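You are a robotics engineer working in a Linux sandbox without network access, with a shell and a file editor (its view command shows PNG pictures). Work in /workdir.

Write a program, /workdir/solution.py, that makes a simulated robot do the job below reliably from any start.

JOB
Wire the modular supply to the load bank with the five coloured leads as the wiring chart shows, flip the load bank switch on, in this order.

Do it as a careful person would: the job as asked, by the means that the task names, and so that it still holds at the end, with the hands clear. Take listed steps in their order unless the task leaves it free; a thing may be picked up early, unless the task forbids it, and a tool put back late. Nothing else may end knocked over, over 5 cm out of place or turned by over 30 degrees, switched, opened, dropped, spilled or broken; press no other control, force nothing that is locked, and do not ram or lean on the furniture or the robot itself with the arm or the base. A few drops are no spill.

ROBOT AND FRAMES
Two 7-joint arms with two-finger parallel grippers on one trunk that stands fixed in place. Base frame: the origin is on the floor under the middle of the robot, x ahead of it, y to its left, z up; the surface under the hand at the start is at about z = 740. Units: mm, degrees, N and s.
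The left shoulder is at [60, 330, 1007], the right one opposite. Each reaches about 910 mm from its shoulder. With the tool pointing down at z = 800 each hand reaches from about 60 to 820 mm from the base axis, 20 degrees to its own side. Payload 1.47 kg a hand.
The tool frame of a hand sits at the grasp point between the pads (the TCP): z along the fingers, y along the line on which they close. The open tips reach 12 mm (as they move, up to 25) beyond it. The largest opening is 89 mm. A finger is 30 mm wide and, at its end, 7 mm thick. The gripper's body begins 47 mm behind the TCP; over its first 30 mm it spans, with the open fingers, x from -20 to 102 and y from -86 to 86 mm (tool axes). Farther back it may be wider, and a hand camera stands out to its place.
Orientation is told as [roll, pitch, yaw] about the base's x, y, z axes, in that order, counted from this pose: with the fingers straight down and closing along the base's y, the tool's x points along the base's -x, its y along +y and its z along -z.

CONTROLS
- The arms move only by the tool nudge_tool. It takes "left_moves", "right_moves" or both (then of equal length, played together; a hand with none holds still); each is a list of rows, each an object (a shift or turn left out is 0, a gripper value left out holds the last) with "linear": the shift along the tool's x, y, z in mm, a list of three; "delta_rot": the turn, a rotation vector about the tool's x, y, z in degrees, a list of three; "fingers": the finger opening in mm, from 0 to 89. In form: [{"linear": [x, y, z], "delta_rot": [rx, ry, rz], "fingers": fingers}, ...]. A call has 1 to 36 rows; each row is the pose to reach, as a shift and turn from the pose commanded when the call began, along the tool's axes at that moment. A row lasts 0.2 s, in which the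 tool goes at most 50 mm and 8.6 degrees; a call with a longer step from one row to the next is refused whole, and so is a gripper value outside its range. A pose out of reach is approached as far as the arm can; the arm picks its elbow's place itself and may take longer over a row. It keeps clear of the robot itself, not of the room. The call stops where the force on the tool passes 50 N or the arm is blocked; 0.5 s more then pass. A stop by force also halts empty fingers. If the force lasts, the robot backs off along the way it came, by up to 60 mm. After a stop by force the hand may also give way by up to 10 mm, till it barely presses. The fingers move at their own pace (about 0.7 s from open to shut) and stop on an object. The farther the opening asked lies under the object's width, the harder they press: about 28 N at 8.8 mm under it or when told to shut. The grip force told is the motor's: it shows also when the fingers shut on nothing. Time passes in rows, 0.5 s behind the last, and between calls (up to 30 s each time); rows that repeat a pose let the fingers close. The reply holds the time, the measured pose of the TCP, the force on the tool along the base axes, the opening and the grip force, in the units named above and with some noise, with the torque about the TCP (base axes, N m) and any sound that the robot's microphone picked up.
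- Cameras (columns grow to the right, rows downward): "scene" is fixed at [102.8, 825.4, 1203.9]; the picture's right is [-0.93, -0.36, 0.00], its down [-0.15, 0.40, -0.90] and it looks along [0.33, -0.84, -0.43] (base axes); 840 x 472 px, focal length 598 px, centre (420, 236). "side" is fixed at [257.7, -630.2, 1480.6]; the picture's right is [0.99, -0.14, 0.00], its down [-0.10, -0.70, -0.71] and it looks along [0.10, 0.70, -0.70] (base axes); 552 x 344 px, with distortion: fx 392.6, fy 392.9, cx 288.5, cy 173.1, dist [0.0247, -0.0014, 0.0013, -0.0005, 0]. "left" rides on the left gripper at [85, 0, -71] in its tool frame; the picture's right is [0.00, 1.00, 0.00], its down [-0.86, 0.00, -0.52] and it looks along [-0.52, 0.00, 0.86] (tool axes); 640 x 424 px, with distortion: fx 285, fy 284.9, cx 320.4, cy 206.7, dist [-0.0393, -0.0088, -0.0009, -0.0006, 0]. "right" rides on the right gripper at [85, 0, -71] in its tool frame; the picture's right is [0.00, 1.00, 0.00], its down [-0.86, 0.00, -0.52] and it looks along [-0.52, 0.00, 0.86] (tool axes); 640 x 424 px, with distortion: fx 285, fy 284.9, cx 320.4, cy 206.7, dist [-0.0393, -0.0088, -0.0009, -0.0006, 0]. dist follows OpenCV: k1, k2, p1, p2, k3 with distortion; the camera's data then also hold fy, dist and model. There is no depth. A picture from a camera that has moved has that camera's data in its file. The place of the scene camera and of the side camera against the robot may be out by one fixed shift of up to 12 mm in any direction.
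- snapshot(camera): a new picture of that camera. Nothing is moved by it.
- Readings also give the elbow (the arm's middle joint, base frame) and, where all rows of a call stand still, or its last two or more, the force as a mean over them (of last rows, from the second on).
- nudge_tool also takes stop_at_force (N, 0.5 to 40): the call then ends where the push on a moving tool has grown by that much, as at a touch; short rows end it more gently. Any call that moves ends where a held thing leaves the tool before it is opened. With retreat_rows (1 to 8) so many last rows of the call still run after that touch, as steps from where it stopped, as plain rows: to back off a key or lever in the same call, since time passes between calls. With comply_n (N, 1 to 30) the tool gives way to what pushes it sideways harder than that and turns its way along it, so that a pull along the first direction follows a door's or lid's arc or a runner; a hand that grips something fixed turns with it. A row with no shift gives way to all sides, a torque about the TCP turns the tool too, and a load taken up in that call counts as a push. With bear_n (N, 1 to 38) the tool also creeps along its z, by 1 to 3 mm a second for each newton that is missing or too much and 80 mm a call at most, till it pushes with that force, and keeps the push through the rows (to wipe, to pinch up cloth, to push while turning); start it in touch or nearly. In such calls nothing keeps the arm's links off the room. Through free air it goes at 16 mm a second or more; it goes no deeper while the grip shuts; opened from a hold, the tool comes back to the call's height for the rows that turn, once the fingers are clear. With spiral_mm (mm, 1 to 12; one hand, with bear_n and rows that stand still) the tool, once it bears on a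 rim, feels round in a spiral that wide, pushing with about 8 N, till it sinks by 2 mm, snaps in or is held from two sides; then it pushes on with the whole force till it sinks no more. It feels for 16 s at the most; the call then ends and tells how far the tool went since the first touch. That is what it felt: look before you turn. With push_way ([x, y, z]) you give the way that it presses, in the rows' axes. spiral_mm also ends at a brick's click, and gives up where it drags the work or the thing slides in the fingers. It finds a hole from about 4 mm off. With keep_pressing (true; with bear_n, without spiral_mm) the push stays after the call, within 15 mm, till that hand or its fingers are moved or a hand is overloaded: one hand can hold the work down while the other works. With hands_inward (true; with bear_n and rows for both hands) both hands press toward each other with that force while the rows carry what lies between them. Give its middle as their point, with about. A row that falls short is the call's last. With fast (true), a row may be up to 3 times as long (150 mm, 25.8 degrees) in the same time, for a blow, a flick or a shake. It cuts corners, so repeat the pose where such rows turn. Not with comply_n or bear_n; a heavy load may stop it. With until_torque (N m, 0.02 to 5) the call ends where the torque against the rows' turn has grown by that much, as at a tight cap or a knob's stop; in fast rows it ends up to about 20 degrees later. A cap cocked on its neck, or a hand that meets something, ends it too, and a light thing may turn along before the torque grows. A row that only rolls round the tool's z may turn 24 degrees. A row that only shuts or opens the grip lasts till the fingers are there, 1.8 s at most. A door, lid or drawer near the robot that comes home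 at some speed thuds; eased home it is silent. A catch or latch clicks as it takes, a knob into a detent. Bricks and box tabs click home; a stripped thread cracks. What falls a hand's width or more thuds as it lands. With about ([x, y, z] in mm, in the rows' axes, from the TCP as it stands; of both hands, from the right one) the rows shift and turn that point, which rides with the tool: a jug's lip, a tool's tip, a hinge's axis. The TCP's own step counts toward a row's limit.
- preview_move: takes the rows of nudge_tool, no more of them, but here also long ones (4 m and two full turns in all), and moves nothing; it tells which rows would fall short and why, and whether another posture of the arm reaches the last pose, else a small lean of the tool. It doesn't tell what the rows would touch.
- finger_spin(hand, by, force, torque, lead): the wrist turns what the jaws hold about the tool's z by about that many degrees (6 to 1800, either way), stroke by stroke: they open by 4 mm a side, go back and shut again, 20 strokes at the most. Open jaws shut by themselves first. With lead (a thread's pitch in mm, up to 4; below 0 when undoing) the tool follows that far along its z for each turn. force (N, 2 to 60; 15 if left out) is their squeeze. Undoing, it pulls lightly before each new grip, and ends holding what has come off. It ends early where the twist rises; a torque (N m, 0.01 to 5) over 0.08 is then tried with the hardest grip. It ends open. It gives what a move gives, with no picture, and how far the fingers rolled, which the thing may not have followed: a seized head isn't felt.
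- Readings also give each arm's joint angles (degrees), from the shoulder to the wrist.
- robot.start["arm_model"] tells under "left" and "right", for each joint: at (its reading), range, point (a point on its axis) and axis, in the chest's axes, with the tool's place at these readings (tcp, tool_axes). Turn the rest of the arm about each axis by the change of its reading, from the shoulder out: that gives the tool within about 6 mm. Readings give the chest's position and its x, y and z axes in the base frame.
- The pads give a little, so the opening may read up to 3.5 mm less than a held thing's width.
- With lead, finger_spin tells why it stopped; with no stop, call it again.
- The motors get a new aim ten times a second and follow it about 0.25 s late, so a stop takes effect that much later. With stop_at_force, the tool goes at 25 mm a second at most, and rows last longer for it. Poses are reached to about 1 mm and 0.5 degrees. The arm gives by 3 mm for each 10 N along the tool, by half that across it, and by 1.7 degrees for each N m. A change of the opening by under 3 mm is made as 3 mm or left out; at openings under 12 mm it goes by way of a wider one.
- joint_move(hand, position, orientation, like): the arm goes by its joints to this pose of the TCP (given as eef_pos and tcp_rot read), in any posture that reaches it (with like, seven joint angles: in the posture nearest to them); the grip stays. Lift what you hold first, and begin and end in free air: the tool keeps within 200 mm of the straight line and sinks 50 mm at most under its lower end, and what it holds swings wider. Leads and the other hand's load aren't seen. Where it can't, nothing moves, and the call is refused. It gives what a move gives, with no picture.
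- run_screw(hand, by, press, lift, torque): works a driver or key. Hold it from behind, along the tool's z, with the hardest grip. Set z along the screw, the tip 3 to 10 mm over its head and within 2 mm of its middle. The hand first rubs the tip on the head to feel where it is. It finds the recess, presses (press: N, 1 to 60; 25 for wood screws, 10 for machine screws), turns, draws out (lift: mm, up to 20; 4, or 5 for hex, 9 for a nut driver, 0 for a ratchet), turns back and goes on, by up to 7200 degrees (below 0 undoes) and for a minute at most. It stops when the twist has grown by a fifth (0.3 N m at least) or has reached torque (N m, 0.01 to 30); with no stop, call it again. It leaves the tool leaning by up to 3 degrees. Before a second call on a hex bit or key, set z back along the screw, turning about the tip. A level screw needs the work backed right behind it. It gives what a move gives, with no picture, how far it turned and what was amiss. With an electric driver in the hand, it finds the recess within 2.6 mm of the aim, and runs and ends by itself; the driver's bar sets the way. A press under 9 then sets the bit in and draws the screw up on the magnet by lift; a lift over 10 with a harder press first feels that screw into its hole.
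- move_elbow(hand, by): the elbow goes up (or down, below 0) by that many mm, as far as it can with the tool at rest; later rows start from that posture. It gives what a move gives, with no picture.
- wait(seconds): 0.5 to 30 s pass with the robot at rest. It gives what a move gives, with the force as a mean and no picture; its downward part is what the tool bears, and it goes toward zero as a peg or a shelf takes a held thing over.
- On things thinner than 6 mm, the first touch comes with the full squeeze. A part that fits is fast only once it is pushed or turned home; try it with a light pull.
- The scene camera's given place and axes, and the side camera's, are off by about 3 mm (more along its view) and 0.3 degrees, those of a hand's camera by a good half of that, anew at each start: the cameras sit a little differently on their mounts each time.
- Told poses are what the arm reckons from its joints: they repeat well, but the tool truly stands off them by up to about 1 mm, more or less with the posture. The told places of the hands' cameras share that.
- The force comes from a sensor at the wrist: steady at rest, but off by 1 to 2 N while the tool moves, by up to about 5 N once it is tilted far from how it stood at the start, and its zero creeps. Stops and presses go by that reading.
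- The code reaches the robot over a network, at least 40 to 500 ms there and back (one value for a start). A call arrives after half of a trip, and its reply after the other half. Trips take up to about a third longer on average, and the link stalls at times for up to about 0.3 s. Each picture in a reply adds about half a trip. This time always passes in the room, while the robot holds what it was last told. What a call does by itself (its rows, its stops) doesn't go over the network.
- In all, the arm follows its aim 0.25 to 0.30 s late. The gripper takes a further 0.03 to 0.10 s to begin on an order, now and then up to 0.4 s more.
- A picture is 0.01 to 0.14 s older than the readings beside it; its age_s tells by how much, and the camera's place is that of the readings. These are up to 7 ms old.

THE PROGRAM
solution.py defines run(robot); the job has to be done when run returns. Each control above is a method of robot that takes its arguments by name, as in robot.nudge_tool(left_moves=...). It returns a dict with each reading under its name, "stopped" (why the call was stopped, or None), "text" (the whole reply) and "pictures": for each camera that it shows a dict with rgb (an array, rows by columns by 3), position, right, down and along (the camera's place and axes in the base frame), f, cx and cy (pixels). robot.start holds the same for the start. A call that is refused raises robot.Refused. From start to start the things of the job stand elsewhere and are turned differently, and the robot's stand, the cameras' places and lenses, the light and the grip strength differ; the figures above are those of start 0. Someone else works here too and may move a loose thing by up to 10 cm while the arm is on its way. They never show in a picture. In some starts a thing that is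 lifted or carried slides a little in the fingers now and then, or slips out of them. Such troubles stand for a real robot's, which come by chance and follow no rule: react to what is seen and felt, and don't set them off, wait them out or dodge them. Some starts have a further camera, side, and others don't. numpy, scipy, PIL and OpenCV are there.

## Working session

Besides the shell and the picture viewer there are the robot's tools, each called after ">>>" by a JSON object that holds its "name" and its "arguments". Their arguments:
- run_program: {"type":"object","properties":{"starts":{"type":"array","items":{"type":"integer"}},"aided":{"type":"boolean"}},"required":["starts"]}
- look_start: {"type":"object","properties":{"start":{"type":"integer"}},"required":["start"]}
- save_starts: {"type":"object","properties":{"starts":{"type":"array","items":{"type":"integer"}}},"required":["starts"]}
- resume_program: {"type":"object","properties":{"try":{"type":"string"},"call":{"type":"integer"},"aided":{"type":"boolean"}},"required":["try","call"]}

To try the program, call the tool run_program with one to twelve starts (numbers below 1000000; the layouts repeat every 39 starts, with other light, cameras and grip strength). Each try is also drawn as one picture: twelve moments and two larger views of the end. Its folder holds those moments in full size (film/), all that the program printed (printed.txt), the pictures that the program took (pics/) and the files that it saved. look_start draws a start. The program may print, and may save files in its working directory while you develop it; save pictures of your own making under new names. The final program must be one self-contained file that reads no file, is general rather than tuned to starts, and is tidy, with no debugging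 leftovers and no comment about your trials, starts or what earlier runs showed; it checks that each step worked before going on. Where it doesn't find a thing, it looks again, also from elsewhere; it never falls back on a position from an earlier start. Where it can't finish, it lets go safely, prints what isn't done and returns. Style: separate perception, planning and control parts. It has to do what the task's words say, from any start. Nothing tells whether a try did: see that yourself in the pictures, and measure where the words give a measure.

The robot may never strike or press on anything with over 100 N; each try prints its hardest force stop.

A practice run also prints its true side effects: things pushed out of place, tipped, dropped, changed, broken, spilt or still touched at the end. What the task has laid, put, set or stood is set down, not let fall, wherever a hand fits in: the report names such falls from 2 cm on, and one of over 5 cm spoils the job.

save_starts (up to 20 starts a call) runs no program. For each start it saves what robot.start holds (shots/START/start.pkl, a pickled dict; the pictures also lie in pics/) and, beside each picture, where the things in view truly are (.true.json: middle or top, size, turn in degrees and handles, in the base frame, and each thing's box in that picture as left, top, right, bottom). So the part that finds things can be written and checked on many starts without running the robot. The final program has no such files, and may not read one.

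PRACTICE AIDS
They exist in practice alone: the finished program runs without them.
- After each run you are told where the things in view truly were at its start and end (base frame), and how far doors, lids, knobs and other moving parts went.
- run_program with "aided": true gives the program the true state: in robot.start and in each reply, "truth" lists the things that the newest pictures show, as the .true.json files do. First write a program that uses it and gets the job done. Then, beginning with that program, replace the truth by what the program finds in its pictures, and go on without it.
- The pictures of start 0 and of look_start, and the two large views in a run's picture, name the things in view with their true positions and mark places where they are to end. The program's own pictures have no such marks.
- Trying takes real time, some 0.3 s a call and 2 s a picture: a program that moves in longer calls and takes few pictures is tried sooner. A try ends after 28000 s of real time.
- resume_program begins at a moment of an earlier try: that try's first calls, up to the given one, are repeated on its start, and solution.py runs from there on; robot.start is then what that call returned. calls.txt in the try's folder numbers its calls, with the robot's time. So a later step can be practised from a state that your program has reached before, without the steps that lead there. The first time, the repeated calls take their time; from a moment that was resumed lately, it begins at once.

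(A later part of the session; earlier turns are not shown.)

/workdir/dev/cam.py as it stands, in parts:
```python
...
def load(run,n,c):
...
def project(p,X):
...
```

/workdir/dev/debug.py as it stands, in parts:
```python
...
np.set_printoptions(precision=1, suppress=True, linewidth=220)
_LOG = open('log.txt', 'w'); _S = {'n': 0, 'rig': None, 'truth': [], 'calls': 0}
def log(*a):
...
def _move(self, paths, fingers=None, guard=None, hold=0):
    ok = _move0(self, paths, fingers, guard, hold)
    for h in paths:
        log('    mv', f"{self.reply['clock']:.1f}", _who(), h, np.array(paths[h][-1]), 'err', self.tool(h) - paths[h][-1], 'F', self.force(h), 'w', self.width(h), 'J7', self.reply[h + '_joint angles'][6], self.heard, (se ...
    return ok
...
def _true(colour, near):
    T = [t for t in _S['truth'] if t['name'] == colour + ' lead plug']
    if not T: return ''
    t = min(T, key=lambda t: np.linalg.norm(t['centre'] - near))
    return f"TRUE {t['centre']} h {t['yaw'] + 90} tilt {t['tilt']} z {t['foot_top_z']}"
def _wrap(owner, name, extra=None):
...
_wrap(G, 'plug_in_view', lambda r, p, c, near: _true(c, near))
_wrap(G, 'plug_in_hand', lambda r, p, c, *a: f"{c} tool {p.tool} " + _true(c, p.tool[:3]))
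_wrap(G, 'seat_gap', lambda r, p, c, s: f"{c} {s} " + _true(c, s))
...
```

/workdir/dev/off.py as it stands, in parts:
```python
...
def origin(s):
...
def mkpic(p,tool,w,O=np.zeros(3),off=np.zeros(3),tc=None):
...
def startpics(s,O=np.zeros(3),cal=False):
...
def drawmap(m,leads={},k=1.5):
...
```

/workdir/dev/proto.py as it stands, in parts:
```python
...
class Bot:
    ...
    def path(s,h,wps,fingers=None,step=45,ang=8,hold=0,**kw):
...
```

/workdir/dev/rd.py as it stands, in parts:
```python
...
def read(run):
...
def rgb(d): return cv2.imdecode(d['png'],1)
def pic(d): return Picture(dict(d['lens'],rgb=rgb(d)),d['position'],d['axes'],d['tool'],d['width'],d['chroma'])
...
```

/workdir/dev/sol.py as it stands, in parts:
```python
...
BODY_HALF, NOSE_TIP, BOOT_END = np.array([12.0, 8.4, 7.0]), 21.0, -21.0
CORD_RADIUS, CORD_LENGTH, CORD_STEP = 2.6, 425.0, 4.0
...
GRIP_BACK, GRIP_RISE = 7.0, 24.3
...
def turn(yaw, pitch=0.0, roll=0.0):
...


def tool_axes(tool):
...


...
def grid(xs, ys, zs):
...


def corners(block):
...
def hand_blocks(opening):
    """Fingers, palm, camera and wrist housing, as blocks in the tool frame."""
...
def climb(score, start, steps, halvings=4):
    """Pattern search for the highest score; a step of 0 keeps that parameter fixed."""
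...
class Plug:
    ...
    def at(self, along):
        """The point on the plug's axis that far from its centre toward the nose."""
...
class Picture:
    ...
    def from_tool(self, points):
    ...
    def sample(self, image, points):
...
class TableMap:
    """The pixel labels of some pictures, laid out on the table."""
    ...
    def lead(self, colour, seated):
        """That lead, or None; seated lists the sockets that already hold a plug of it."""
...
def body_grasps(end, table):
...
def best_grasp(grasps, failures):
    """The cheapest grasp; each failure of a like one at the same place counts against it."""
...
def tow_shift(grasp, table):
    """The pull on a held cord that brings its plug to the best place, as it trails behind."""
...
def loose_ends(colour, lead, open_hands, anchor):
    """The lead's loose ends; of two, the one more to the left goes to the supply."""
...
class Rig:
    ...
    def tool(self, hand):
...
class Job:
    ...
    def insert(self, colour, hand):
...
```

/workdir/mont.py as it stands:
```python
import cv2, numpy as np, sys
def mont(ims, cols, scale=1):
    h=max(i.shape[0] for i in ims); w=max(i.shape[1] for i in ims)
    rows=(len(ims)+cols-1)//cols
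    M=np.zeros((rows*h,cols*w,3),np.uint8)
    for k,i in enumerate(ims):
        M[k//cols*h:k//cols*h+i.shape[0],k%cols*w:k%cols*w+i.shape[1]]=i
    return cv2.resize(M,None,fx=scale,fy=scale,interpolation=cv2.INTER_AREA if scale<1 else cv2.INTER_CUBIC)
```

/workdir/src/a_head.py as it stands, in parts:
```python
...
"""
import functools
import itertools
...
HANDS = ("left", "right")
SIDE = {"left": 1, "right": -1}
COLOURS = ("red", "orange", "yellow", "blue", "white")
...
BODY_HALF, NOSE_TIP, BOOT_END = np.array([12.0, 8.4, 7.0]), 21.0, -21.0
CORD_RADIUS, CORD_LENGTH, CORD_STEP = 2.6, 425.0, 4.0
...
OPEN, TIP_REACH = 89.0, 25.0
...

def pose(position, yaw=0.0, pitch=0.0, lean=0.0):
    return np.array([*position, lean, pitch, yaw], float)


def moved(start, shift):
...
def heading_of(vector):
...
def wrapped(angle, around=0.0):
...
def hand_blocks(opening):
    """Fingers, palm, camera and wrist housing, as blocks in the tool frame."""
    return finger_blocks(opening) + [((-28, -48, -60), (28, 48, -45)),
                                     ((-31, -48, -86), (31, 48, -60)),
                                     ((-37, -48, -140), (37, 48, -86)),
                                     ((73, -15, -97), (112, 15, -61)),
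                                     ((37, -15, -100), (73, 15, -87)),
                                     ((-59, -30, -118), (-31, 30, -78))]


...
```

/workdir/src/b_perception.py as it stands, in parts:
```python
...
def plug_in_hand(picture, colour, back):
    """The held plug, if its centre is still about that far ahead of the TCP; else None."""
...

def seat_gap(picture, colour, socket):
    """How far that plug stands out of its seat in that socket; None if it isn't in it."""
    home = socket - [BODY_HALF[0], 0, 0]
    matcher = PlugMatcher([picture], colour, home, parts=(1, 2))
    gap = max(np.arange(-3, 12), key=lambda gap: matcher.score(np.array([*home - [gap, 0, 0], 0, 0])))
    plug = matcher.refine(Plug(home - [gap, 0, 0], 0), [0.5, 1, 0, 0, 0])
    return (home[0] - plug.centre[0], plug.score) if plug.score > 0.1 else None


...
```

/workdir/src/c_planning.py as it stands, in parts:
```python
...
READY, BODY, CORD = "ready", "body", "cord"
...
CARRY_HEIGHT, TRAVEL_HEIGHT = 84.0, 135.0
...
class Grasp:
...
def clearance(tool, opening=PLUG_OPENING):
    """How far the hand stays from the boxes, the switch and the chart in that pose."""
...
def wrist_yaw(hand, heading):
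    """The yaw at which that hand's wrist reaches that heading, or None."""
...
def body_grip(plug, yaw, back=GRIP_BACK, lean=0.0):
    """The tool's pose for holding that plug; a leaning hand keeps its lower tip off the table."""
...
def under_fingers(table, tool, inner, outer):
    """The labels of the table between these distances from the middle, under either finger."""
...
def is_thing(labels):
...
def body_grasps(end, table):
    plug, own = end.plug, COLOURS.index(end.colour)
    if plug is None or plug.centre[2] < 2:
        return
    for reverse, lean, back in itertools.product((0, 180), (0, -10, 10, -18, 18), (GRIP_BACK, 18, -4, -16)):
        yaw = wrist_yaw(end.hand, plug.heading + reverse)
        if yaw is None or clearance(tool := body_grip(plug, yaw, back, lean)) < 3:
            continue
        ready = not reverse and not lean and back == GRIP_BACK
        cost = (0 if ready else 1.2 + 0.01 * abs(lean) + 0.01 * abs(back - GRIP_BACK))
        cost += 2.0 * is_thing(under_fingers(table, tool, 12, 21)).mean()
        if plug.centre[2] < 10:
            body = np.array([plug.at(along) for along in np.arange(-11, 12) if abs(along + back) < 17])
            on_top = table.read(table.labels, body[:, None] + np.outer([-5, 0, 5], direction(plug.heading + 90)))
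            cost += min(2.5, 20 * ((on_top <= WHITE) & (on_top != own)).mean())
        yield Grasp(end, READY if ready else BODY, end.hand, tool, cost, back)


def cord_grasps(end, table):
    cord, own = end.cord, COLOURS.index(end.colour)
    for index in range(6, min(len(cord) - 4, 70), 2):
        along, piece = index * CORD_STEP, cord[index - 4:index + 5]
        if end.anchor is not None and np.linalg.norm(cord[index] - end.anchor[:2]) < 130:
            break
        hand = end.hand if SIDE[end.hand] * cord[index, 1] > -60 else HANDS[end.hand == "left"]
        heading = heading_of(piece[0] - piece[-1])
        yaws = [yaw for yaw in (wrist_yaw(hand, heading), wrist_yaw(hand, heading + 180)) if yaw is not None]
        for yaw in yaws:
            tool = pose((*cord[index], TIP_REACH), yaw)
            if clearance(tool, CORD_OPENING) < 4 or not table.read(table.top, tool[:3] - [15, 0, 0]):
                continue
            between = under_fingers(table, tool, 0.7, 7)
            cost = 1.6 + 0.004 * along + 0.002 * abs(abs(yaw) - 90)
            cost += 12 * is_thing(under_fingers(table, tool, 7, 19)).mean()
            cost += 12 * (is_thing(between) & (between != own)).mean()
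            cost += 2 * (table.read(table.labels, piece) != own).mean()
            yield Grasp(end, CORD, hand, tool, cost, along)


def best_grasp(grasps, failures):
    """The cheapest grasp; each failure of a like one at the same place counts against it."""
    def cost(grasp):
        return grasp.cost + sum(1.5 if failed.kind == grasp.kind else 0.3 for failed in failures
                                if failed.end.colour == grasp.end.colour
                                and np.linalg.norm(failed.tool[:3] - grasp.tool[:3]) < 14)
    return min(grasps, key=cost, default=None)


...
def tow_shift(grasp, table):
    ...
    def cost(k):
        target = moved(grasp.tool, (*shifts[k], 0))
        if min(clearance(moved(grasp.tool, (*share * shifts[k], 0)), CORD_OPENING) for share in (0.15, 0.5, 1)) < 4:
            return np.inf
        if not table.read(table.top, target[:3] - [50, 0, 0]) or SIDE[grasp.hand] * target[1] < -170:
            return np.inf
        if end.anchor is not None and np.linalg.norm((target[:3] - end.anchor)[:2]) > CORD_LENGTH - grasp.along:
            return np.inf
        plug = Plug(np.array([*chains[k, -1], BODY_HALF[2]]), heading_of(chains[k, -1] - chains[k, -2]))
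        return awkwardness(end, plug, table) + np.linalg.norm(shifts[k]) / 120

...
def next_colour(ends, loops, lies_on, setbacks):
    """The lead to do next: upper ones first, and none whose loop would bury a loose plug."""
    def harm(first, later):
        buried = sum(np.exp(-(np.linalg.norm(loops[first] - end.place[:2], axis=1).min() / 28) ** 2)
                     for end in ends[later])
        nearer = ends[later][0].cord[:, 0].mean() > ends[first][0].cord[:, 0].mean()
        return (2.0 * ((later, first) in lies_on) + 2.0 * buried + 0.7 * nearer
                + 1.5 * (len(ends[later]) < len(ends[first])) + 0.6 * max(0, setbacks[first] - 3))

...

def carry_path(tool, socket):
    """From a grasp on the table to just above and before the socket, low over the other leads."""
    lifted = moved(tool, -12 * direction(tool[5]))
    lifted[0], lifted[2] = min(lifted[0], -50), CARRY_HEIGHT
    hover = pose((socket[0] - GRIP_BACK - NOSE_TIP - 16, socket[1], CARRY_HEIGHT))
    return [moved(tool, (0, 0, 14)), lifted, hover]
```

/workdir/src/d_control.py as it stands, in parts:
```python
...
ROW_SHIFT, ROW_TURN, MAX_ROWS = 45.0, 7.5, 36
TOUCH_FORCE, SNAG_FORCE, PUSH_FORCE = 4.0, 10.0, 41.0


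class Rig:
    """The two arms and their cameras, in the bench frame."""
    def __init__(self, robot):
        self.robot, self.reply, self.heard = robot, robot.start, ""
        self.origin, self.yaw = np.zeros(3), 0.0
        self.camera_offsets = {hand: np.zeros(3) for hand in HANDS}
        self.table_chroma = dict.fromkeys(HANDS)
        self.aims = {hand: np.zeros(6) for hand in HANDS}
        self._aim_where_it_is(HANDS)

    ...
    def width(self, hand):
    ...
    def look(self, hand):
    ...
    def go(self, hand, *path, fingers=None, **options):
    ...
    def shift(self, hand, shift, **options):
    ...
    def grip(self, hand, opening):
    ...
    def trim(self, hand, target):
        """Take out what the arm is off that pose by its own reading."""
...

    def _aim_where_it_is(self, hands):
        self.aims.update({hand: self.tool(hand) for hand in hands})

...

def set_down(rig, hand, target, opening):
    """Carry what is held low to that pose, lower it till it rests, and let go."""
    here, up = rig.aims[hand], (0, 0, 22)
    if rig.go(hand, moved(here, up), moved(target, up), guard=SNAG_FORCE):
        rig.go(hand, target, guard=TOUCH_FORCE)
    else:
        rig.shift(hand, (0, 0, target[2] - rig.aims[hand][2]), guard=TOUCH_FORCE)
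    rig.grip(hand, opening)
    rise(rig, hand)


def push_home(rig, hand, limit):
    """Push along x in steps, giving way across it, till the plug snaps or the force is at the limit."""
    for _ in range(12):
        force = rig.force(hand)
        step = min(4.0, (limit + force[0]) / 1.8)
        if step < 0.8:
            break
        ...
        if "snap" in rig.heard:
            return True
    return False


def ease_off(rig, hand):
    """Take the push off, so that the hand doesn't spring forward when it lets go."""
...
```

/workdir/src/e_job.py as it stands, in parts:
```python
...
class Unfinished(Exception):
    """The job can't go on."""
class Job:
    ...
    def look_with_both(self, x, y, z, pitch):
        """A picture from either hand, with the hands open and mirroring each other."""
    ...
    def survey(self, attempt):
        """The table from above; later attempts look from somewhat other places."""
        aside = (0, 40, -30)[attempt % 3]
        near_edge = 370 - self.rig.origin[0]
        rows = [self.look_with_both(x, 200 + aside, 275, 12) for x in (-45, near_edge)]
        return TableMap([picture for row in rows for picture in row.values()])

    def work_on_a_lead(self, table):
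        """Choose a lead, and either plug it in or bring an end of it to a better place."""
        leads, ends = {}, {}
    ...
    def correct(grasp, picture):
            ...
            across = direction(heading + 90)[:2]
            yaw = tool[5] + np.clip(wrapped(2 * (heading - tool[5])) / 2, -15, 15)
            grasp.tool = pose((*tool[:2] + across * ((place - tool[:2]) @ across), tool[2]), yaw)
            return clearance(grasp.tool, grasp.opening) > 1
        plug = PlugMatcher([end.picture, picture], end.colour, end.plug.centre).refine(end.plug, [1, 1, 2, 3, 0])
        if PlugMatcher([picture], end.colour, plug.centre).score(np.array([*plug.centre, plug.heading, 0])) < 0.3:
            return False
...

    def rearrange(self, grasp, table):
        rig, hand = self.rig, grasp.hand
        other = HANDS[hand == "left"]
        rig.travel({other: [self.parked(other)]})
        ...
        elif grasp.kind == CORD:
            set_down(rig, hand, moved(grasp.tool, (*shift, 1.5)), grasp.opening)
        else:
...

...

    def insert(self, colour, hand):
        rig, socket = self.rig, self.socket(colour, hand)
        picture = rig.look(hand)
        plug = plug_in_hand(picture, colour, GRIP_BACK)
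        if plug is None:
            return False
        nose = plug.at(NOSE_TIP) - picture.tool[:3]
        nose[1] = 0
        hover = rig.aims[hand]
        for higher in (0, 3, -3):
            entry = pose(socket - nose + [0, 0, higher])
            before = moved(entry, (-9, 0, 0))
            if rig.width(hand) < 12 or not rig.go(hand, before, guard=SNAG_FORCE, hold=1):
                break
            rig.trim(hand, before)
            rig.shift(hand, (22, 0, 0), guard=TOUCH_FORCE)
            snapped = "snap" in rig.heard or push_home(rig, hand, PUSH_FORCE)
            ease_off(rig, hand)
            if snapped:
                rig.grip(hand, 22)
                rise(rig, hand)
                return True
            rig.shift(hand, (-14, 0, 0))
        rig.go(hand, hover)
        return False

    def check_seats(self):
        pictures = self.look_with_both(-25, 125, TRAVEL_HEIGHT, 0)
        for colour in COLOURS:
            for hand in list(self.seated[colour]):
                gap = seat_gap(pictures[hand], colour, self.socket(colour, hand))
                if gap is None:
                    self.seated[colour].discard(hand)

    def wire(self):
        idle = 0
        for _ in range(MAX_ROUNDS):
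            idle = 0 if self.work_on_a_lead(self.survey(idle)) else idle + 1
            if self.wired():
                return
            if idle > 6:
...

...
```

```bash
cd /workdir && cat > t3.py <<'E'
import sys; sys.path.insert(0,'dev')
from rd import *
def plug_in_hand2(picture):
    expected = picture.from_tool(np.array([-GRIP_BACK, 0, GRIP_RISE]))
    brightness = np.log(picture.rgb.max(2) + 8)
    angles = np.radians(np.linspace(-40, 40, 7))
    arc = lambda x, radius: np.c_[np.full(7, x), radius * np.sin(angles), radius * np.cos(angles)]
    coloured = np.array([grid([10.6], np.linspace(-4, 4, 7), [7]), arc(-12, 6.0), arc(BOOT_END - 1.4, CORD_RADIUS)])
    black = np.array([grid([13.4], np.linspace(-4, 4, 7), [7]), arc(-12, 4.0), arc(BOOT_END + 1.4, CORD_RADIUS)])
    def contrast(values):
        rise, pitch = values
        seen = lambda points: picture.sample(brightness, expected + [0, 0, rise] + points @ turn(picture.tool[5], pitch).T).mean(1)
        return np.sqrt((seen(coloured) - seen(black)).clip(0)).mean()
    rough = max(itertools.product(np.arange(-9, 9.1, 0.75), range(-30, 31, 3)), key=contrast)
    (rise, pitch), score = climb(contrast, rough, [0.4, 1.5])
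    return Plug(expected + [0, 0, rise], picture.tool[5], pitch, score)
D=read(sys.argv[1])
for i,d in enumerate(D):
    if d['tag']!='insert': continue
    p=pic(d); q=plug_in_hand2(p); T=min([t for t in d['truth'] if 'plug' in t['name']],key=lambda t:np.linalg.norm(t['centre']-q.centre))
    tp=Plug(T['centre'],0,90-T['tilt'])
    print(i,d['cam'],T['name'][:6],q.centre-p.tool[:3],'p %.1f s %.2f'%(q.pitch,q.score),'TRUE',T['centre']-p.tool[:3],90-T['tilt'],'nose err',q.at(21)-tp.at(21))
E
python3 t3.py 009_start0
```

```text
17 left red le [  7.   -0.  -25.2] p 0.8 s 1.18 TRUE [  7.6   0.3 -24.4] 0 nose err [-0.6 -0.3 -1. ]
18 right red le [  7.   -0.1 -25.5] p -0.8 s 1.15 TRUE [  6.7   0.1 -24.4] -1 nose err [ 0.3 -0.2 -1.2]
28 left yellow [  7.1   0.1 -24.5] p 1.5 s 1.28 TRUE [  8.5   0.  -23.9] 0 nose err [-1.4  0.  -1.2]
45 left blue l [  6.9  -0.2 -23.2] p 2.8 s 1.17 TRUE [  8.1   0.2 -23.2] 2 nose err [-1.2 -0.4 -0.3]
46 right blue l [  7.   -0.1 -26. ] p 0.0 s 1.15 TRUE [  7.3   0.6 -25.1] -1 nose err [-0.3 -0.6 -1.3]
55 right yellow [  7.    0.1 -27.9] p -13.5 s 1.25 TRUE [  4.9   0.5 -23.5] -12 nose err [ 2.  -0.4 -3.9]
64 right yellow [  7.    0.  -22.2] p 1.9 s 1.09 TRUE [  8.8   0.1 -22.9] 0 nose err [-1.9 -0.1  0. ]
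75 left white  [  6.9   0.  -24. ] p 3.0 s 1.34 TRUE [  8.1   0.8 -24.3] 0 nose err [-1.3 -0.7 -0.8]
76 right white  [  7.   -0.1 -24.9] p 1.5 s 1.32 TRUE [  7.8   0.7 -24. ] 0 nose err [-0.8 -0.8 -1.5]
85 right white  [  7.1  -0.1 -23.2] p 3.2 s 1.32 TRUE [  8.8  -0.2 -23.3] 2 nose err [-1.7  0.  -0.4]
94 right white  [  7.   -0.1 -23.7] p 3.8 s 1.30 TRUE [  8.4   0.5 -24. ] 1 nose err [-1.4 -0.5 -0.7]
103 right white  [  7.   -0.1 -24.7] p 2.6 s 1.31 TRUE [  8.    0.  -24.4] 1 nose err [-1.  -0.2 -0.9]
112 right white  [  7.   -0.1 -24. ] p 3.4 s 1.33 TRUE [  7.9   0.3 -23.3] 2 nose err [-0.9 -0.4 -1.2]
121 right white  [  7.   -0.1 -24.5] p 3.9 s 1.34 TRUE [  8.5   0.7 -24.3] 2 nose err [-1.5 -0.8 -0.9]
130 right white  [  7.   -0.2 -24.8] p 2.6 s 1.33 TRUE [  7.6   0.1 -23.5] 1 nose err [-0.6 -0.4 -1.9]
141 left orange [  7.    0.  -24.1] p -1.3 s 1.26 TRUE [  9.    0.8 -24.6] -3 nose err [-2.  -0.8 -0.2]
142 right orange [  7.1  -0.1 -25. ] p 0.0 s 1.25 TRUE [  6.9   0.7 -23.7] 0 nose err [ 0.2 -0.8 -1.3]
151 right white  [  7.   -0.1 -24.7] p 2.8 s 1.32 TRUE [  7.9   0.5 -23.6] 2 nose err [-0.9 -0.6 -1.4]
208 right white  [  6.9  -0.1 -20.8] p 6.0 s 1.30 TRUE [ 10.7   0.3 -22.6] 3 nose err [-3.9 -0.4  0.7]
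217 right white  [  6.9  -0.1 -22.9] p 3.9 s 1.31 TRUE [  8.7   0.1 -23.5] 2 nose err [-1.9 -0.1 -0.1]
226 right white  [  7.    0.  -24.6] p 3.0 s 1.33 TRUE [  7.    0.8 -24.5] 2 nose err [-0.1 -0.8 -0.5]
235 right white  [  6.9  -0.  -25.6] p 3.2 s 1.33 TRUE [  6.6   0.3 -24.7] 2 nose err [ 0.3 -0.2 -1.3]
244 right white  [  6.9  -0.  -24.6] p 3.0 s 1.33 TRUE [  7.7   0.2 -24.1] 2 nose err [-0.8 -0.1 -0.8]
253 right white  [  7.   -0.1 -23.4] p 3.8 s 1.33 TRUE [  8.7   0.3 -23.6] 2 nose err [-1.8 -0.3 -0.4]
262 right white  [  6.9  -0.  -25.8] p 3.2 s 1.32 TRUE [  7.4   0.9 -24.8] 2 nose err [-0.5 -0.9 -1.4]
271 right white  [  6.9  -0.1 -24. ] p 3.0 s 1.34 TRUE [  7.8   0.5 -24. ] 1 nose err [-1.  -0.6 -0.7]
280 right white  [  7.   -0.1 -24.6] p 4.3 s 1.32 TRUE [  7.8   0.5 -24.2] 2 nose err [-0.9 -0.8 -1.2]
289 right white  [  6.9  -0.  -24.5] p 3.8 s 1.32 TRUE [  8.2   0.  -25. ] 2 nose err [-1.3 -0.1 -0.2]
298 right white  [  7.   -0.1 -24.9] p 2.1 s 1.35 TRUE [  7.2   0.2 -23.4] 2 nose err [-0.2 -0.3 -1.6]
307 right white  [  7.    0.  -24.5] p 3.0 s 1.34 TRUE [  7.7   0.7 -23.3] 1 nose err [-0.8 -0.8 -1.9]
316 right white  [  7.   -0.  -24.1] p 3.8 s 1.34 TRUE [  8.5   0.7 -24.2] 2 nose err [-1.5 -0.7 -0.5]
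325 right white  [  7.    0.  -24.5] p 3.0 s 1.34 TRUE [  8.    0.1 -24.2] 2 nose err [-1.1 -0.2 -0.6]
342 right white  [  7.    0.  -24.5] p 2.6 s 1.34 TRUE [  7.4   0.7 -23.5] 1 nose err [-0.4 -0.7 -1.6]
351 right white  [  7.    0.  -24.1] p 3.2 s 1.32 TRUE [  8.6  -0.1 -24.4] 2 nose err [-1.6  0.1 -0.2]
368 right white  [  7.    0.1 -25. ] p 3.0 s 1.35 TRUE [  7.3   0.9 -23.5] 2 nose err [-0.4 -0.8 -1.8]
377 right white  [  7.    0.  -24.5] p 3.0 s 1.33 TRUE [  7.8   0.  -23.7] 2 nose err [-0.9  0.  -1.1]
386 right white  [  7.    0.1 -24. ] p 2.8 s 1.32 TRUE [  8.2   0.9 -23.6] 2 nose err [-1.2 -0.8 -0.7]
395 right white  [  7.   -0.  -24.3] p 2.2 s 1.34 TRUE [  8.1   0.  -23.9] 1 nose err [-1.1  0.  -0.9]
404 right white  [  7.   -0.  -24.4] p 3.0 s 1.33 TRUE [  7.6   0.6 -23.4] 1 nose err [-0.6 -0.5 -1.7]
413 right white  [  7.   -0.1 -24.3] p 3.0 s 1.34 TRUE [  8.    0.9 -24.7] 1 nose err [-1.1 -1.1 -0.3]
422 right white  [  7.   -0.1 -23.8] p 3.6 s 1.34 TRUE [  8.6   0.2 -23.7] 1 nose err [-1.6 -0.3 -1. ]
431 right white  [  7.   -0.  -24.8] p 3.0 s 1.34 TRUE [  7.3   0.1 -23.7] 2 nose err [-0.4 -0.2 -1.4]
440 right white  [  7.    0.  -24.8] p 3.0 s 1.33 TRUE [  7.4  -0.2 -24.1] 2 nose err [-0.4  0.2 -1. ]
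449 right white  [  7.   -0.  -25.4] p 3.9 s 1.35 TRUE [  7.7   0.4 -25.2] 1 nose err [-0.8 -0.4 -1.2]
458 right white  [  7.   -0.1 -25.3] p 3.2 s 1.32 TRUE [  7.3   0.2 -24.6] 2 nose err [-0.3 -0.3 -1.1]
467 right white  [  7.   -0.  -24.2] p 3.0 s 1.34 TRUE [  7.7   0.6 -22.9] 2 nose err [-0.8 -0.7 -1.7]
476 right white  [  7.   0. -24.] p 3.4 s 1.33 TRUE [  8.6   0.7 -23.7] 2 nose err [-1.7 -0.7 -0.8]
485 right white  [  7.    0.  -24.4] p 3.2 s 1.34 TRUE [  7.1   0.7 -24.1] 2 nose err [-0.2 -0.7 -0.7]
494 right white  [  7.   -0.1 -24.3] p 1.3 s 1.34 TRUE [  8.4   0.1 -24.3] -1 nose err [-1.4 -0.2 -0.9]
503 right white  [  7.   -0.  -24.3] p 3.0 s 1.34 TRUE [  8.3   0.5 -24.2] 2 nose err [-1.3 -0.5 -0.5]
512 right white  [  7.   -0.  -24.7] p 2.8 s 1.32 TRUE [  7.8   0.5 -24. ] 2 nose err [-0.9 -0.5 -1. ]
521 right white  [  6.9  -0.1 -25.8] p 3.2 s 1.33 TRUE [  7.    0.6 -25.3] 2 nose err [-0.1 -0.7 -1. ]
530 right white  [  7.1  -0.  -23.2] p 2.6 s 1.33 TRUE [  8.6   0.1 -23.9] 1 nose err [-1.5 -0.   0.1]
```

```bash
cd /workdir && python3 - <<'E'
import re
def sub(p,a,b,cnt=1):
    s=open(p).read(); assert a in s,(p,a); open(p,'w').write(s.replace(a,b,cnt))
def between(p,a,b,new):
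    s=open(p).read(); i=s.index(a); j=s.index(b,i); open(p,'w').write(s[:i]+new+s[j:])
between('src/b_perception.py','def plug_in_hand','def seat_gap','''def plug_in_hand(picture, ahead):
    """The held plug, given how far ahead of the TCP its centre is; None if it isn't seen.

    Its height and pitch follow from three edges between black and colour: the front of the
    body, and both ends of the boot.
    """
    expected = picture.from_tool(np.array([-ahead, 0, GRIP_RISE]))
    brightness = np.log(picture.rgb.max(2) + 8)
    angles = np.radians(np.linspace(-40, 40, 7))

    def arc(x, radius):
        return np.c_[np.full(len(angles), x), radius * np.sin(angles), radius * np.cos(angles)]

    across = np.linspace(-4, 4, len(angles))
    coloured = np.array([grid([10.6], across, [7]), arc(-12, 6.0), arc(-22.0, CORD_RADIUS)])
    black = np.array([grid([13.4], across, [7]), arc(-12, 4.0), arc(-19.2, CORD_RADIUS)])

    def contrast(values):
        points = expected + [0, 0, values[0]] + np.array([coloured, black]) @ turn(picture.tool[5], values[1]).T
        bright, dark = picture.sample(brightness, points).mean(2)
        return np.sqrt((bright - dark).clip(0)).mean()

    rough = max(itertools.product(np.arange(-9, 9.1, 0.75), range(-30, 31, 3)), key=contrast)
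    (higher, pitch), score = climb(contrast, rough, [0.4, 1.5])
    return Plug(expected + [0, 0, higher], picture.tool[5], pitch, score) if score > 0.7 else None


''')
sub('src/b_perception.py','return (home[0] - plug.centre[0], plug.score) if plug.score > 0.1 else None','return home[0] - plug.centre[0] if plug.score > 0.1 else None')
# planning
between('src/c_planning.py','def cord_grasps','def best_grasp','''def cord_grasps(end, table):
    cord, own = end.cord, COLOURS.index(end.colour)
    for index, askew, reverse in itertools.product(range(6, len(cord) - 8, 2), (0, -11, 11, -22, 22), (0, 180)):
        along, piece = index * CORD_STEP, cord[index - 4:index + 5]
        if end.anchor is not None and np.linalg.norm(cord[index] - end.anchor[:2]) < 110:
            continue
        hand = end.hand if SIDE[end.hand] * cord[index, 1] > -60 else other_hand(end.hand)
        yaw = wrist_yaw(hand, heading_of(piece[0] - piece[-1]) + askew + reverse)
        if yaw is None:
            continue
        tool = pose((*cord[index], TIP_REACH), yaw)
        if not table.read(table.top, tool[:3] - [15, 0, 0]):
            continue
        between = under_fingers(table, tool, 0.7, 7)
        cost = 1.6 + 0.004 * along + 0.002 * abs(abs(yaw) - 90) + 0.01 * abs(askew)
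        cost += 12 * is_thing(under_fingers(table, tool, 7, 19)).mean()
        cost += 12 * (is_thing(between) & (between != own)).mean()
        cost += 2 * (table.read(table.labels, piece) != own).mean()
        yield Grasp(end, CORD, hand, tool, cost, along)


''')
sub('src/c_planning.py','''    return min(grasps, key=cost, default=None)
''','''    return next((grasp for grasp in sorted(grasps, key=cost) if clearance(grasp.tool, grasp.opening) > 3), None)
''')
sub('src/c_planning.py','''        if yaw is None or clearance(tool := body_grip(plug, yaw, back, lean)) < 3:
            continue
''','''        if yaw is None:
            continue
        tool = body_grip(plug, yaw, back, lean)
''')
sub('src/c_planning.py','"""The cheapest grasp; each','"""The cheapest grasp that has room; each')
sub('src/c_planning.py','for share in (0.15, 0.5, 1)) < 4','for share in (0.15, 0.3, 0.5, 1)) < 2')
sub('src/c_planning.py','''def carry_path(''','''def entry_pose(plug, tool, socket):
    """The tool's pose that puts the held plug's nose level at the socket's mouth, or None."""
    pitch = np.clip(tool[4] - plug.pitch, -15, 5)
    if abs(plug.pitch + pitch - tool[4]) > 6:
        return None
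    nose = turn(0, pitch - tool[4]) @ turn(-tool[5]) @ (plug.at(NOSE_TIP) - tool[:3])
    return pose(socket - nose * [1, 0, 1], pitch=pitch)


def carry_path(''')
sub('src/a_head.py','''def pose(position''','''def other_hand(hand):
    return HANDS[hand == HANDS[0]]


def pose(position''')
# control
between('src/d_control.py','def push_home','ZZZ' if False else 'def ease_off','''def push_home(rig, hand):
    """From a first touch, push along x in steps, giving way across it, till the plug snaps in."""
    touched, limited = rig.tool(hand)[0], 0
    while limited < 3 and rig.aims[hand][0] < touched + 40:
        force = rig.force(hand)
        if -force[0] > 18 and rig.tool(hand)[0] < touched + 1.1:
            return MISSED
        step = np.clip((PUSH_FORCE + force[0]) / 1.8, 0.5, 4.5)
        limited += step < 3
        rig.shift(hand, (step, 0.15 * force[1], 0.25 * force[2] + 0.25 * step), hold=1)
        if "snap" in rig.heard:
            return SNAPPED
    return STUCK


''')
s=open('src/d_control.py').read(); s=s[:s.index('def ease_off')]+'''def ease_off(rig, hand, pitch=0.0):
    """Take the push off, so that the hand doesn't spring forward when it lets go."""
    rig.go(hand, pose(rig.tool(hand)[:3] + [2, 0, 0], pitch=pitch), hold=1)
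'''
s=s.replace('TOUCH_FORCE, SNAG_FORCE, PUSH_FORCE = 4.0, 10.0, 41.0\n','TOUCH_FORCE, SNAG_FORCE, PUSH_FORCE = 4.0, 10.0, 41.0\nSNAPPED, MISSED, STUCK = "snapped", "missed", "stuck"\n')
s=s.replace('''        self.table_chroma = dict.fromkeys(HANDS)
''','''        self.table_chroma = dict.fromkeys(HANDS)
        self.postures = {}
''')
s=s.replace('''    def _aim_where_it_is''','''    def keep_posture(self, hand):
        """In free air, undo the elbow's drift since the first call of this at the same pose."""
        angles = np.array(self.reply[f"{hand}_joint angles"])
        usual = self.postures.setdefault(hand, angles)
        if abs(angles - usual).max() > 15:
            with contextlib.suppress(self.robot.Refused):
                self.reply = self.robot.joint_move(hand=hand, position=self.reply[f"{hand}_eef_pos"],
                                                   orientation=self.reply[f"{hand}_tcp_rot"], like=usual.tolist())
                self._aim_where_it_is([hand])

    def _aim_where_it_is''',1)
open('src/d_control.py','w').write(s)
sub('src/a_head.py','import functools','import contextlib\nimport functools')
# job
between('src/e_job.py','    def insert(','    def wire(','''    def insert(self, colour, hand):
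        """Put the plug that hovers before its socket in; if that fails, it is still held."""
        rig, socket = self.rig, self.socket(colour, hand)
        hover, ahead = rig.aims[hand], GRIP_BACK
        for higher in (0, 0, 2.5, -2.5):
            picture = rig.look(hand)
            plug = plug_in_hand(picture, ahead)
            entry = plug and entry_pose(plug, picture.tool, socket + [0, 0, higher])
            if entry is None or rig.width(hand) < 12:
                break
            before = moved(entry, (-9, 0, 0))
            if not rig.go(hand, before, guard=SNAG_FORCE, hold=1):
                break
            rig.trim(hand, before)
            rig.shift(hand, (22, 0, 0), guard=TOUCH_FORCE)
            outcome = SNAPPED if "snap" in rig.heard else push_home(rig, hand)
            ease_off(rig, hand, entry[4])
            if outcome == SNAPPED:
                rig.grip(hand, 22)
                rise(rig, hand)
                return True
            late = rig.tool(hand)[0] - entry[0]
            rig.shift(hand, (-14, 0, 0), hold=1)
            ahead -= late - (0 if outcome == MISSED else 4.5)
            if abs(ahead - GRIP_BACK) > 5:
                break
        rig.go(hand, hover)
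        return False

    def check_seats(self):
        """Look at all plugs put in so far; returns those that stand somewhat out of their seats."""
        pictures, proud = self.look_with_both(-25, 125, TRAVEL_HEIGHT, 0), []
        for colour in COLOURS:
            for hand in list(self.seated[colour]):
                gap = seat_gap(pictures[hand], colour, self.socket(colour, hand))
                if gap is None:
                    self.seated[colour].discard(hand)
                elif gap > 2.5:
                    proud.append((colour, hand, gap))
        return proud

''')
sub('src/e_job.py','other = HANDS[hand == "left"]','other = other_hand(hand)')
sub('src/e_job.py','''        aside = (0, 40, -30)[attempt % 3]
        near_edge = 370 - self.rig.origin[0]
        rows = [self.look_with_both(x, 200 + aside, 275, 12) for x in (-45, near_edge)]
''','''        aside = (0, 40, -30)[attempt % 3]
        near_edge = 370 - self.rig.origin[0]
        rows = [self.look_with_both(x, 200 + aside, 275, 12) for x in (-45, near_edge)]
        if not aside:
            for hand in HANDS:
                self.rig.keep_posture(hand)
''')
sub('src/e_job.py','''np.clip(wrapped(2 * (heading - tool[5])) / 2, -15, 15)
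            grasp.tool = pose((*tool[:2] + across * ((place - tool[:2]) @ across), tool[2]), yaw)
            return clearance(grasp.tool, grasp.opening) > 1''','''np.clip(wrapped(2 * (heading - tool[5])) / 2, -15, 15)
            grasp.tool = pose((*tool[:2] + across * ((place - tool[:2]) @ across), tool[2]), yaw)
            if clearance(grasp.tool, grasp.opening) < 3:
                grasp.tool[5] = tool[5]
            return clearance(grasp.tool, grasp.opening) > 1''')
# debug
sub('dev/debug.py',"""_wrap(G, 'plug_in_hand', lambda r, p, c, *a: f"{c} tool {p.tool} " + _true(c, p.tool[:3]))""",
"""_wrap(G, 'plug_in_hand', lambda r, p, a: f"ahead {a:.1f} tool {p.tool} " + _true(None, p.tool[:3] + [7, 0, -24]))
_keep0 = Rig.keep_posture
def _keep(self, hand):
    a = np.array(self.reply[hand + '_joint angles']); e = self.reply[hand + '_elbow']; _keep0(self, hand)
    log('POSTURE', f"{self.reply['clock']:.0f}", hand, a, e, '->', np.array(self.reply[hand + '_joint angles']), self.tool(hand))
    if self.reply['clock'] > CAP: raise Unfinished('debug cap')
Rig.keep_posture = _keep""")
sub('dev/debug.py',"if t['name'] == colour + ' lead plug']","if t['name'].endswith((colour or '') + ' lead plug')]")
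sub('dev/debug.py',"_LOG = open","CAP = 750\n_LOG = open")
sub('dev/debug.py',"'w', self.width(h),","'w', self.width(h), 'g', self.reply[h + '_grip_force'],")
E
python3 build.py dev/debug.py && time python3 t1.py 0 2 8 10 13 17 20 28
```

```text
0 y[ -30. -166.] cord 3.2 a136 l0 tow[-168.6   21.8]
2 r[ -49. -216.] body 1.6 a7 l18 | o[-227. -158.] cord 1.7 a24 l0 tow[18.4 46.5] | b[ -28. -129.] cord 4.7 a392 l0 tow[ 91.3 106.1]
8 y[ -13. -125.] cord 2.0 a104 l0 tow[-138.5  -20.3]
10 r[-21. 128.] cord 3.1 a368 l0 tow[  57.9 -127.4]
13 w[-33. 161.] cord 2.1 a128 l0 tow[-120.9 -119.5]
17 r[-53. 168.] body 1.6 a18 l-18 | y[ -22. -125.] cord 2.9 a96 l0 tow[-200.    -0.9]
20 r[-20. 155.] cord 3.3 a384 l0 tow[-130.5 -108.9] | y[ -56. -134.] body 1.4 a7 l10
28 r[-13. 197.] cord 5.1 a168 l0 tow[-194.7  -45.6] | b[ -33. -125.] cord 3.0 a360 l0 tow[-111.3   84.9]
real	0m16.112s
user	0m15.914s
sys	0m0.244s
```

```bash
cd /workdir && cat > t4.py <<'E'
import sys; sys.path.insert(0,'dev')
from off import *
ims=[]
for s in map(int,sys.argv[1:]):
    O=origin(s); P=startpics(s,O,True); m=TableMap(P,(-340,-470),(100,470)); L={c:m.lead(c,[]) for c in COLOURS}; im=drawmap(m,L,1.35)
    px=lambda q:tuple((np.array(im.shape[:2])-1-np.rint(((np.array(q[:2])-m.low)/m.CELL+.5)*1.35)).astype(int)[::-1].tolist())
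    for c,l in L.items():
        for e in loose_ends(c,l,HANDS,None):
            g=best_grasp([*body_grasps(e,m),*cord_grasps(e,m)],[])
            if e.plug and g and g.kind==CORD:
                t=tow_shift(g,m)
                if t is not None: cv2.arrowedLine(im,px(g.tool),px(g.tool[:2]+t),(0,255,0),2)
    cv2.putText(im,str(s),(5,25),0,.8,(0,255,0),2); ims.append(im)
cv2.imwrite('v/a.png',mont(ims,2,1))
E
python3 t4.py 0 2 8 10 13 17 20 28
```

```text
(no output)
```

View /workdir/v/a.png

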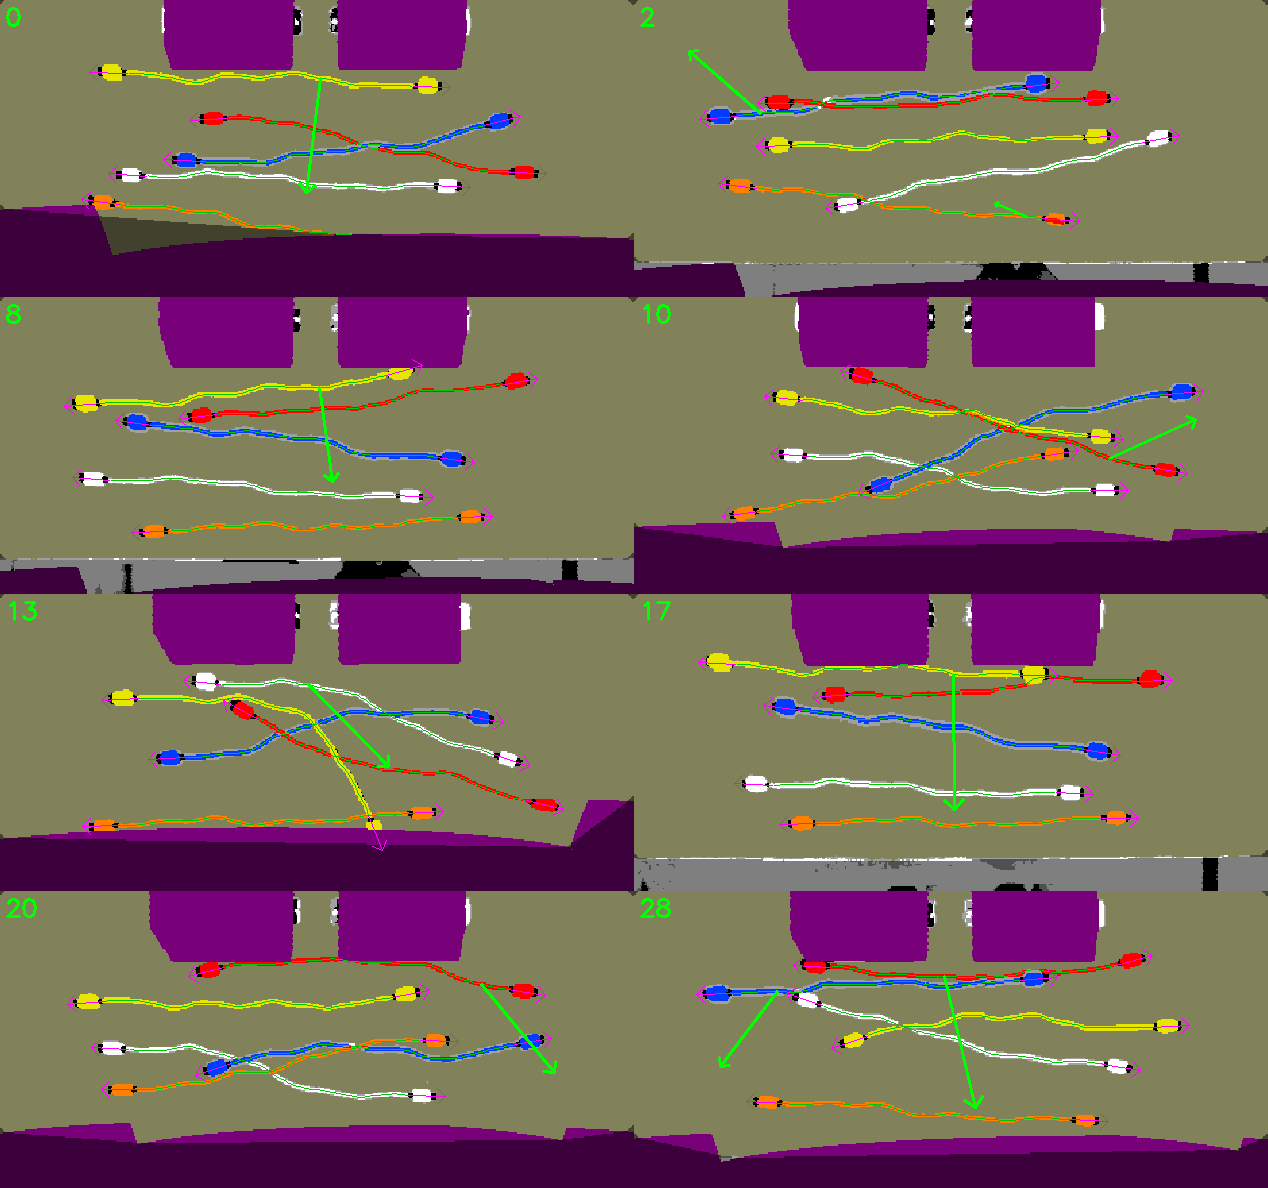

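```bash
cd /workdir && python3 - <<'E'
import sys; sys.path.insert(0,'dev')
from off import *
import cam,pickle
print(open('runs/006_start0/solution.py').read()[-1800:])
E
```

```text
(h,p,R,fingers,step,ang,hold)
        s.last=s.r.nudge_tool(**{h+'_moves':rows},**kw)
        s.cmd[h]=(np.array(p,float),R) if not s.last['stopped'] else s.pose(h)
        print('go',h,np.round(p,1),np.round(to_rpy(R),1),'->',s.last[h+'_eef_pos'],s.last[h+'_tcp_rot'],'F',s.last[h+'_contact_force'],'w',s.last[h+'_width'],s.last[h+'_grip_force'],'t',s.last['clock'],s.last['stopped'],list(s.last.get('pictures',{})))
        return s.last
    def snap(s,c,name=None):
        r=s.r.snapshot(camera=c); p=r['pictures'][c]
        s.n+=1
        pickle.dump(r,open(f'{name or s.n}_{c}.pkl','wb'))
        return p
def plugs(robot,name,cam='scene'):
    return [(t['centre'],t['yaw'],t['tilt'],t['foot_top_z']) for t in robot.snapshot(camera=cam).get('truth',[]) if name+' lead plug' in t['name']]
def run(robot):
    b=Bot(robot)
    b.go('left',[330,130,950],rpy(0,0,0),fingers=30)
    b.go('right',[350,-130,1090],rpy(0,-30,40),fingers=89)
    b.go('right',[340,-80,1060],rpy(0,-50,75),hold=1); b.snap('right')
    b.go('left',[330,130,950],rpy(0,0,90),hold=1); b.snap('right')
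    b.go('left',[330,130,950],fingers=0,hold=3); b.snap('right')
    b.go('left',[330,130,950],fingers=89,hold=3); b.snap('right')
    b.go('left',[330,250,1050],rpy(0,0,0))
    b.go('right',[440,-125,900],rpy(0,0,0),fingers=0)
    b.go('right',[459,-125,790],hold=1); b.snap('right')
    b.go('right',[459,-125,770],step=2,stop_at_force=3)
    b.go('right',b.cmd['right'][0]+[0,0,-1],hold=2); print(plugs(robot,'yellow','right'))
    b.go('right',b.cmd['right'][0]+[-30,0,0],step=6,hold=1); print(plugs(robot,'yellow','right'))
    b.go('right',b.cmd['right'][0]+[-30,0,0],step=6,hold=1); print(plugs(robot,'yellow','right'))
    b.go('right',b.cmd['right'][0]+[0,0,60],fingers=40); print(plugs(robot,'yellow','right'))
```

```bash
cd /workdir && cat > t5.py <<'E'
import sys; sys.path.insert(0,'dev')
from off import *
import cam
ims=[]
for n,yaw in((5,0),(7,90)):
    p=cam.load('runs/006_start0',n,'right'); T=np.array([330,130,950.]); tool=pose(T,yaw)
    im=cv2.resize(np.ascontiguousarray(p['rgb'][:,:,::-1]),None,fx=3,fy=3,interpolation=cv2.INTER_CUBIC)
    P=mkpic(p,pose([0,0,0]),89,tc=np.zeros(2))
    for b in hand_blocks(30)[12:]:
        c=P.project(T+corners(b)@tool_axes(tool).T)*3+1
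        for i in range(8):
            for j in(1,2,4):
                if not i&j: cv2.line(im,tuple(c[i].astype(int).tolist()),tuple(c[i|j].astype(int).tolist()),(0,200,0),1)
    u,v=(P.project(T+[0,0,50])*3).astype(int); ims.append(im[max(v-380,0):max(v-380,0)+760,u-320:u+320][::-1,::-1].copy())
cv2.imwrite('v/a.png',mont(ims,2,1))
E
ls runs/006_start0/pics | head -20; python3 t5.py
```

```text
000_left.json
000_left.png
000_right.json
000_right.png
000_scene.json
000_scene.png
000_side.json
000_side.png
005_right.json
005_right.png
007_right.json
007_right.png
010_right.json
010_right.png
012_right.json
012_right.png
017_right.json
017_right.png
021_right.json
021_right.png
```

View /workdir/v/a.png

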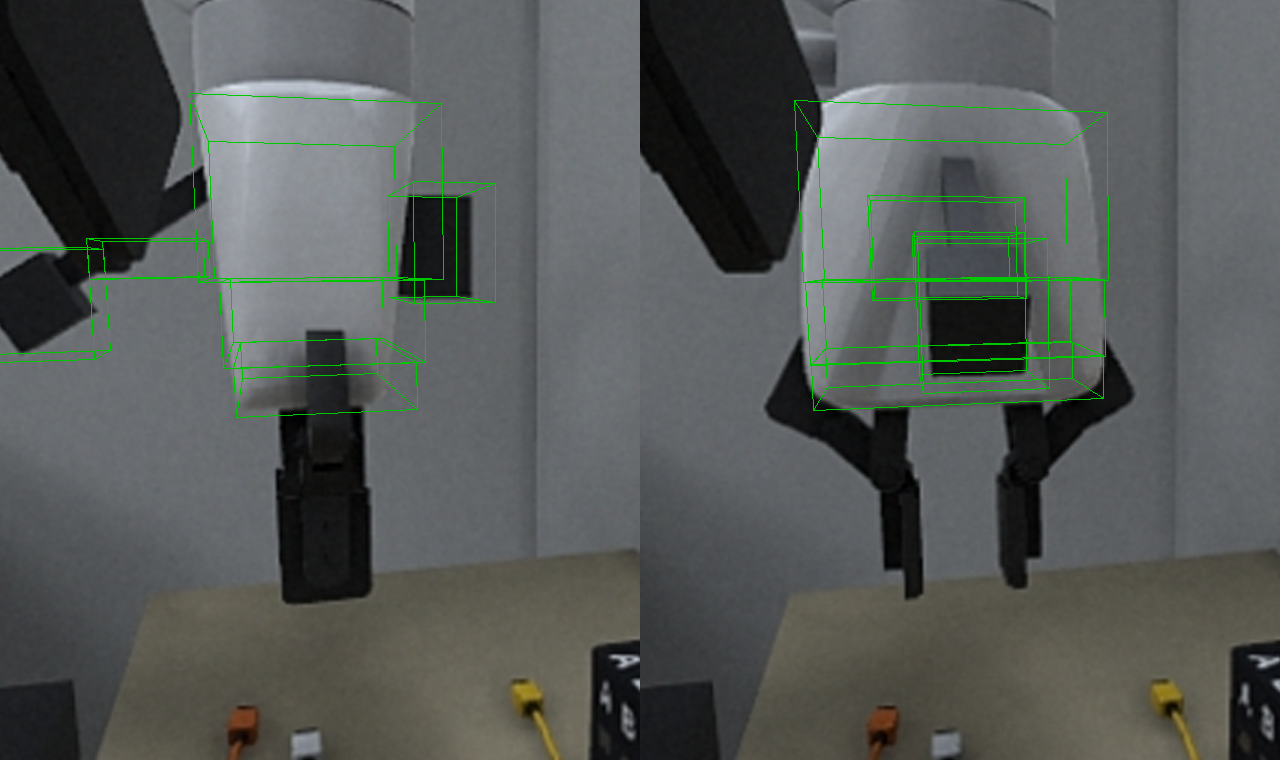

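```bash
cd /workdir && cat > dev/ed.py <<'E'
def sub(p,a,b,cnt=1):
    p='src/'+p if '/' not in p else p
    s=open(p).read(); assert a in s,(p,a); open(p,'w').write(s.replace(a,b,cnt))
def between(p,a,b,new):
    p='src/'+p if '/' not in p else p
    s=open(p).read(); i=s.index(a); j=s.index(b,i) if b else len(s); open(p,'w').write(s[:i]+new+s[j:])
A,B,C,D,E='a_head.py','b_perception.py','c_planning.py','d_control.py','e_job.py'
E
python3 - <<'X'
import sys; sys.path.insert(0,'dev')
from ed import *
sub(A,'((-28, -48, -60), (28, 48, -45))','((-24, -51, -60), (24, 51, -46))')
sub(A,'((-31, -48, -86), (31, 48, -60))','((-28, -54, -86), (28, 54, -60))')
sub(A,'((-37, -48, -140), (37, 48, -86))','((-37, -54, -140), (37, 54, -86))')
sub(A,'((-59, -30, -118), (-31, 30, -78))','((-57, -30, -118), (-28, 30, -78))')
sub(A,'((37, -15, -100), (73, 15, -87))','((37, -8, -125), (73, 8, -87))')
between(D,'def set_down','def push_home','''def set_down(rig, hand, target, opening, lift=22.0):
    """Carry what is held to that pose, lower it till it rests, and let go."""
    here = rig.aims[hand]
    slope = (target - here)[:3] * np.clip((lift - 22) / 160, 0, 0.25)
    path = [moved(here, (0, 0, 22)), moved(here, slope + [0, 0, lift]),
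            moved(target, -slope + [0, 0, lift]), moved(target, (0, 0, 22))]
    if rig.go(hand, *path, guard=SNAG_FORCE):
        rig.go(hand, target, guard=TOUCH_FORCE)
    else:
        rig.shift(hand, (0, 0, target[2] - rig.aims[hand][2]), guard=TOUCH_FORCE)
    rig.grip(hand, opening)
    rise(rig, hand)


''')
sub(E,'set_down(rig, hand, moved(grasp.tool, (*shift, 1.5)), grasp.opening)','set_down(rig, hand, moved(grasp.tool, (*shift, 1.5)), grasp.opening,\n                     lift=np.clip(0.5 * grasp.along, 22, 60))')
sub(C,'''    def harm(first, later):
''','''    def cramped(end):
        return end.plug is not None and clearance(body_grip(end.plug, end.plug.heading)) < 3

    def harm(first, later):
''')
sub(C,'''                + 1.5 * (len(ends[later]) < len(ends[first]))''','''                + 1.2 * any(map(cramped, ends[later]))
                + 1.5 * (len(ends[later]) < len(ends[first]))''')
X
python3 build.py dev/debug.py && time python3 t1.py 0 2 8 10 13 17 20 28
```

```text
0 y[ -30. -166.] cord 2.4 a136 l0 tow[-135.1  103.2]
2 r[ -49. -216.] body 1.6 a7 l18 | o[-227. -158.] cord 1.7 a24 l0 tow[18.4 46.5] | b[ -28. -129.] cord 4.7 a392 l0 tow[ 91.3 106.1]
8 y[ -13. -125.] cord 2.0 a104 l0 tow[-138.5  -20.3]
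10 r[-21. 128.] cord 3.1 a368 l0 tow[  57.9 -127.4]
13 w[-33. 161.] cord 2.1 a128 l0 tow[-120.9 -119.5]
17 r[-53. 168.] body 1.6 a18 l-18 | y[ -22. -125.] cord 2.3 a96 l0 tow[-140.    -0.7]
20 r[-20. 155.] cord 3.3 a384 l0 tow[-130.5 -108.9] | y[ -56. -134.] body 1.4 a7 l10
28 r[-13. 197.] cord 5.1 a168 l0 tow[-176.3  -94.5] | b[ -33. -125.] cord 3.0 a360 l0 tow[-111.3   84.9]
real	0m14.826s
user	0m14.862s
sys	0m0.144s
```

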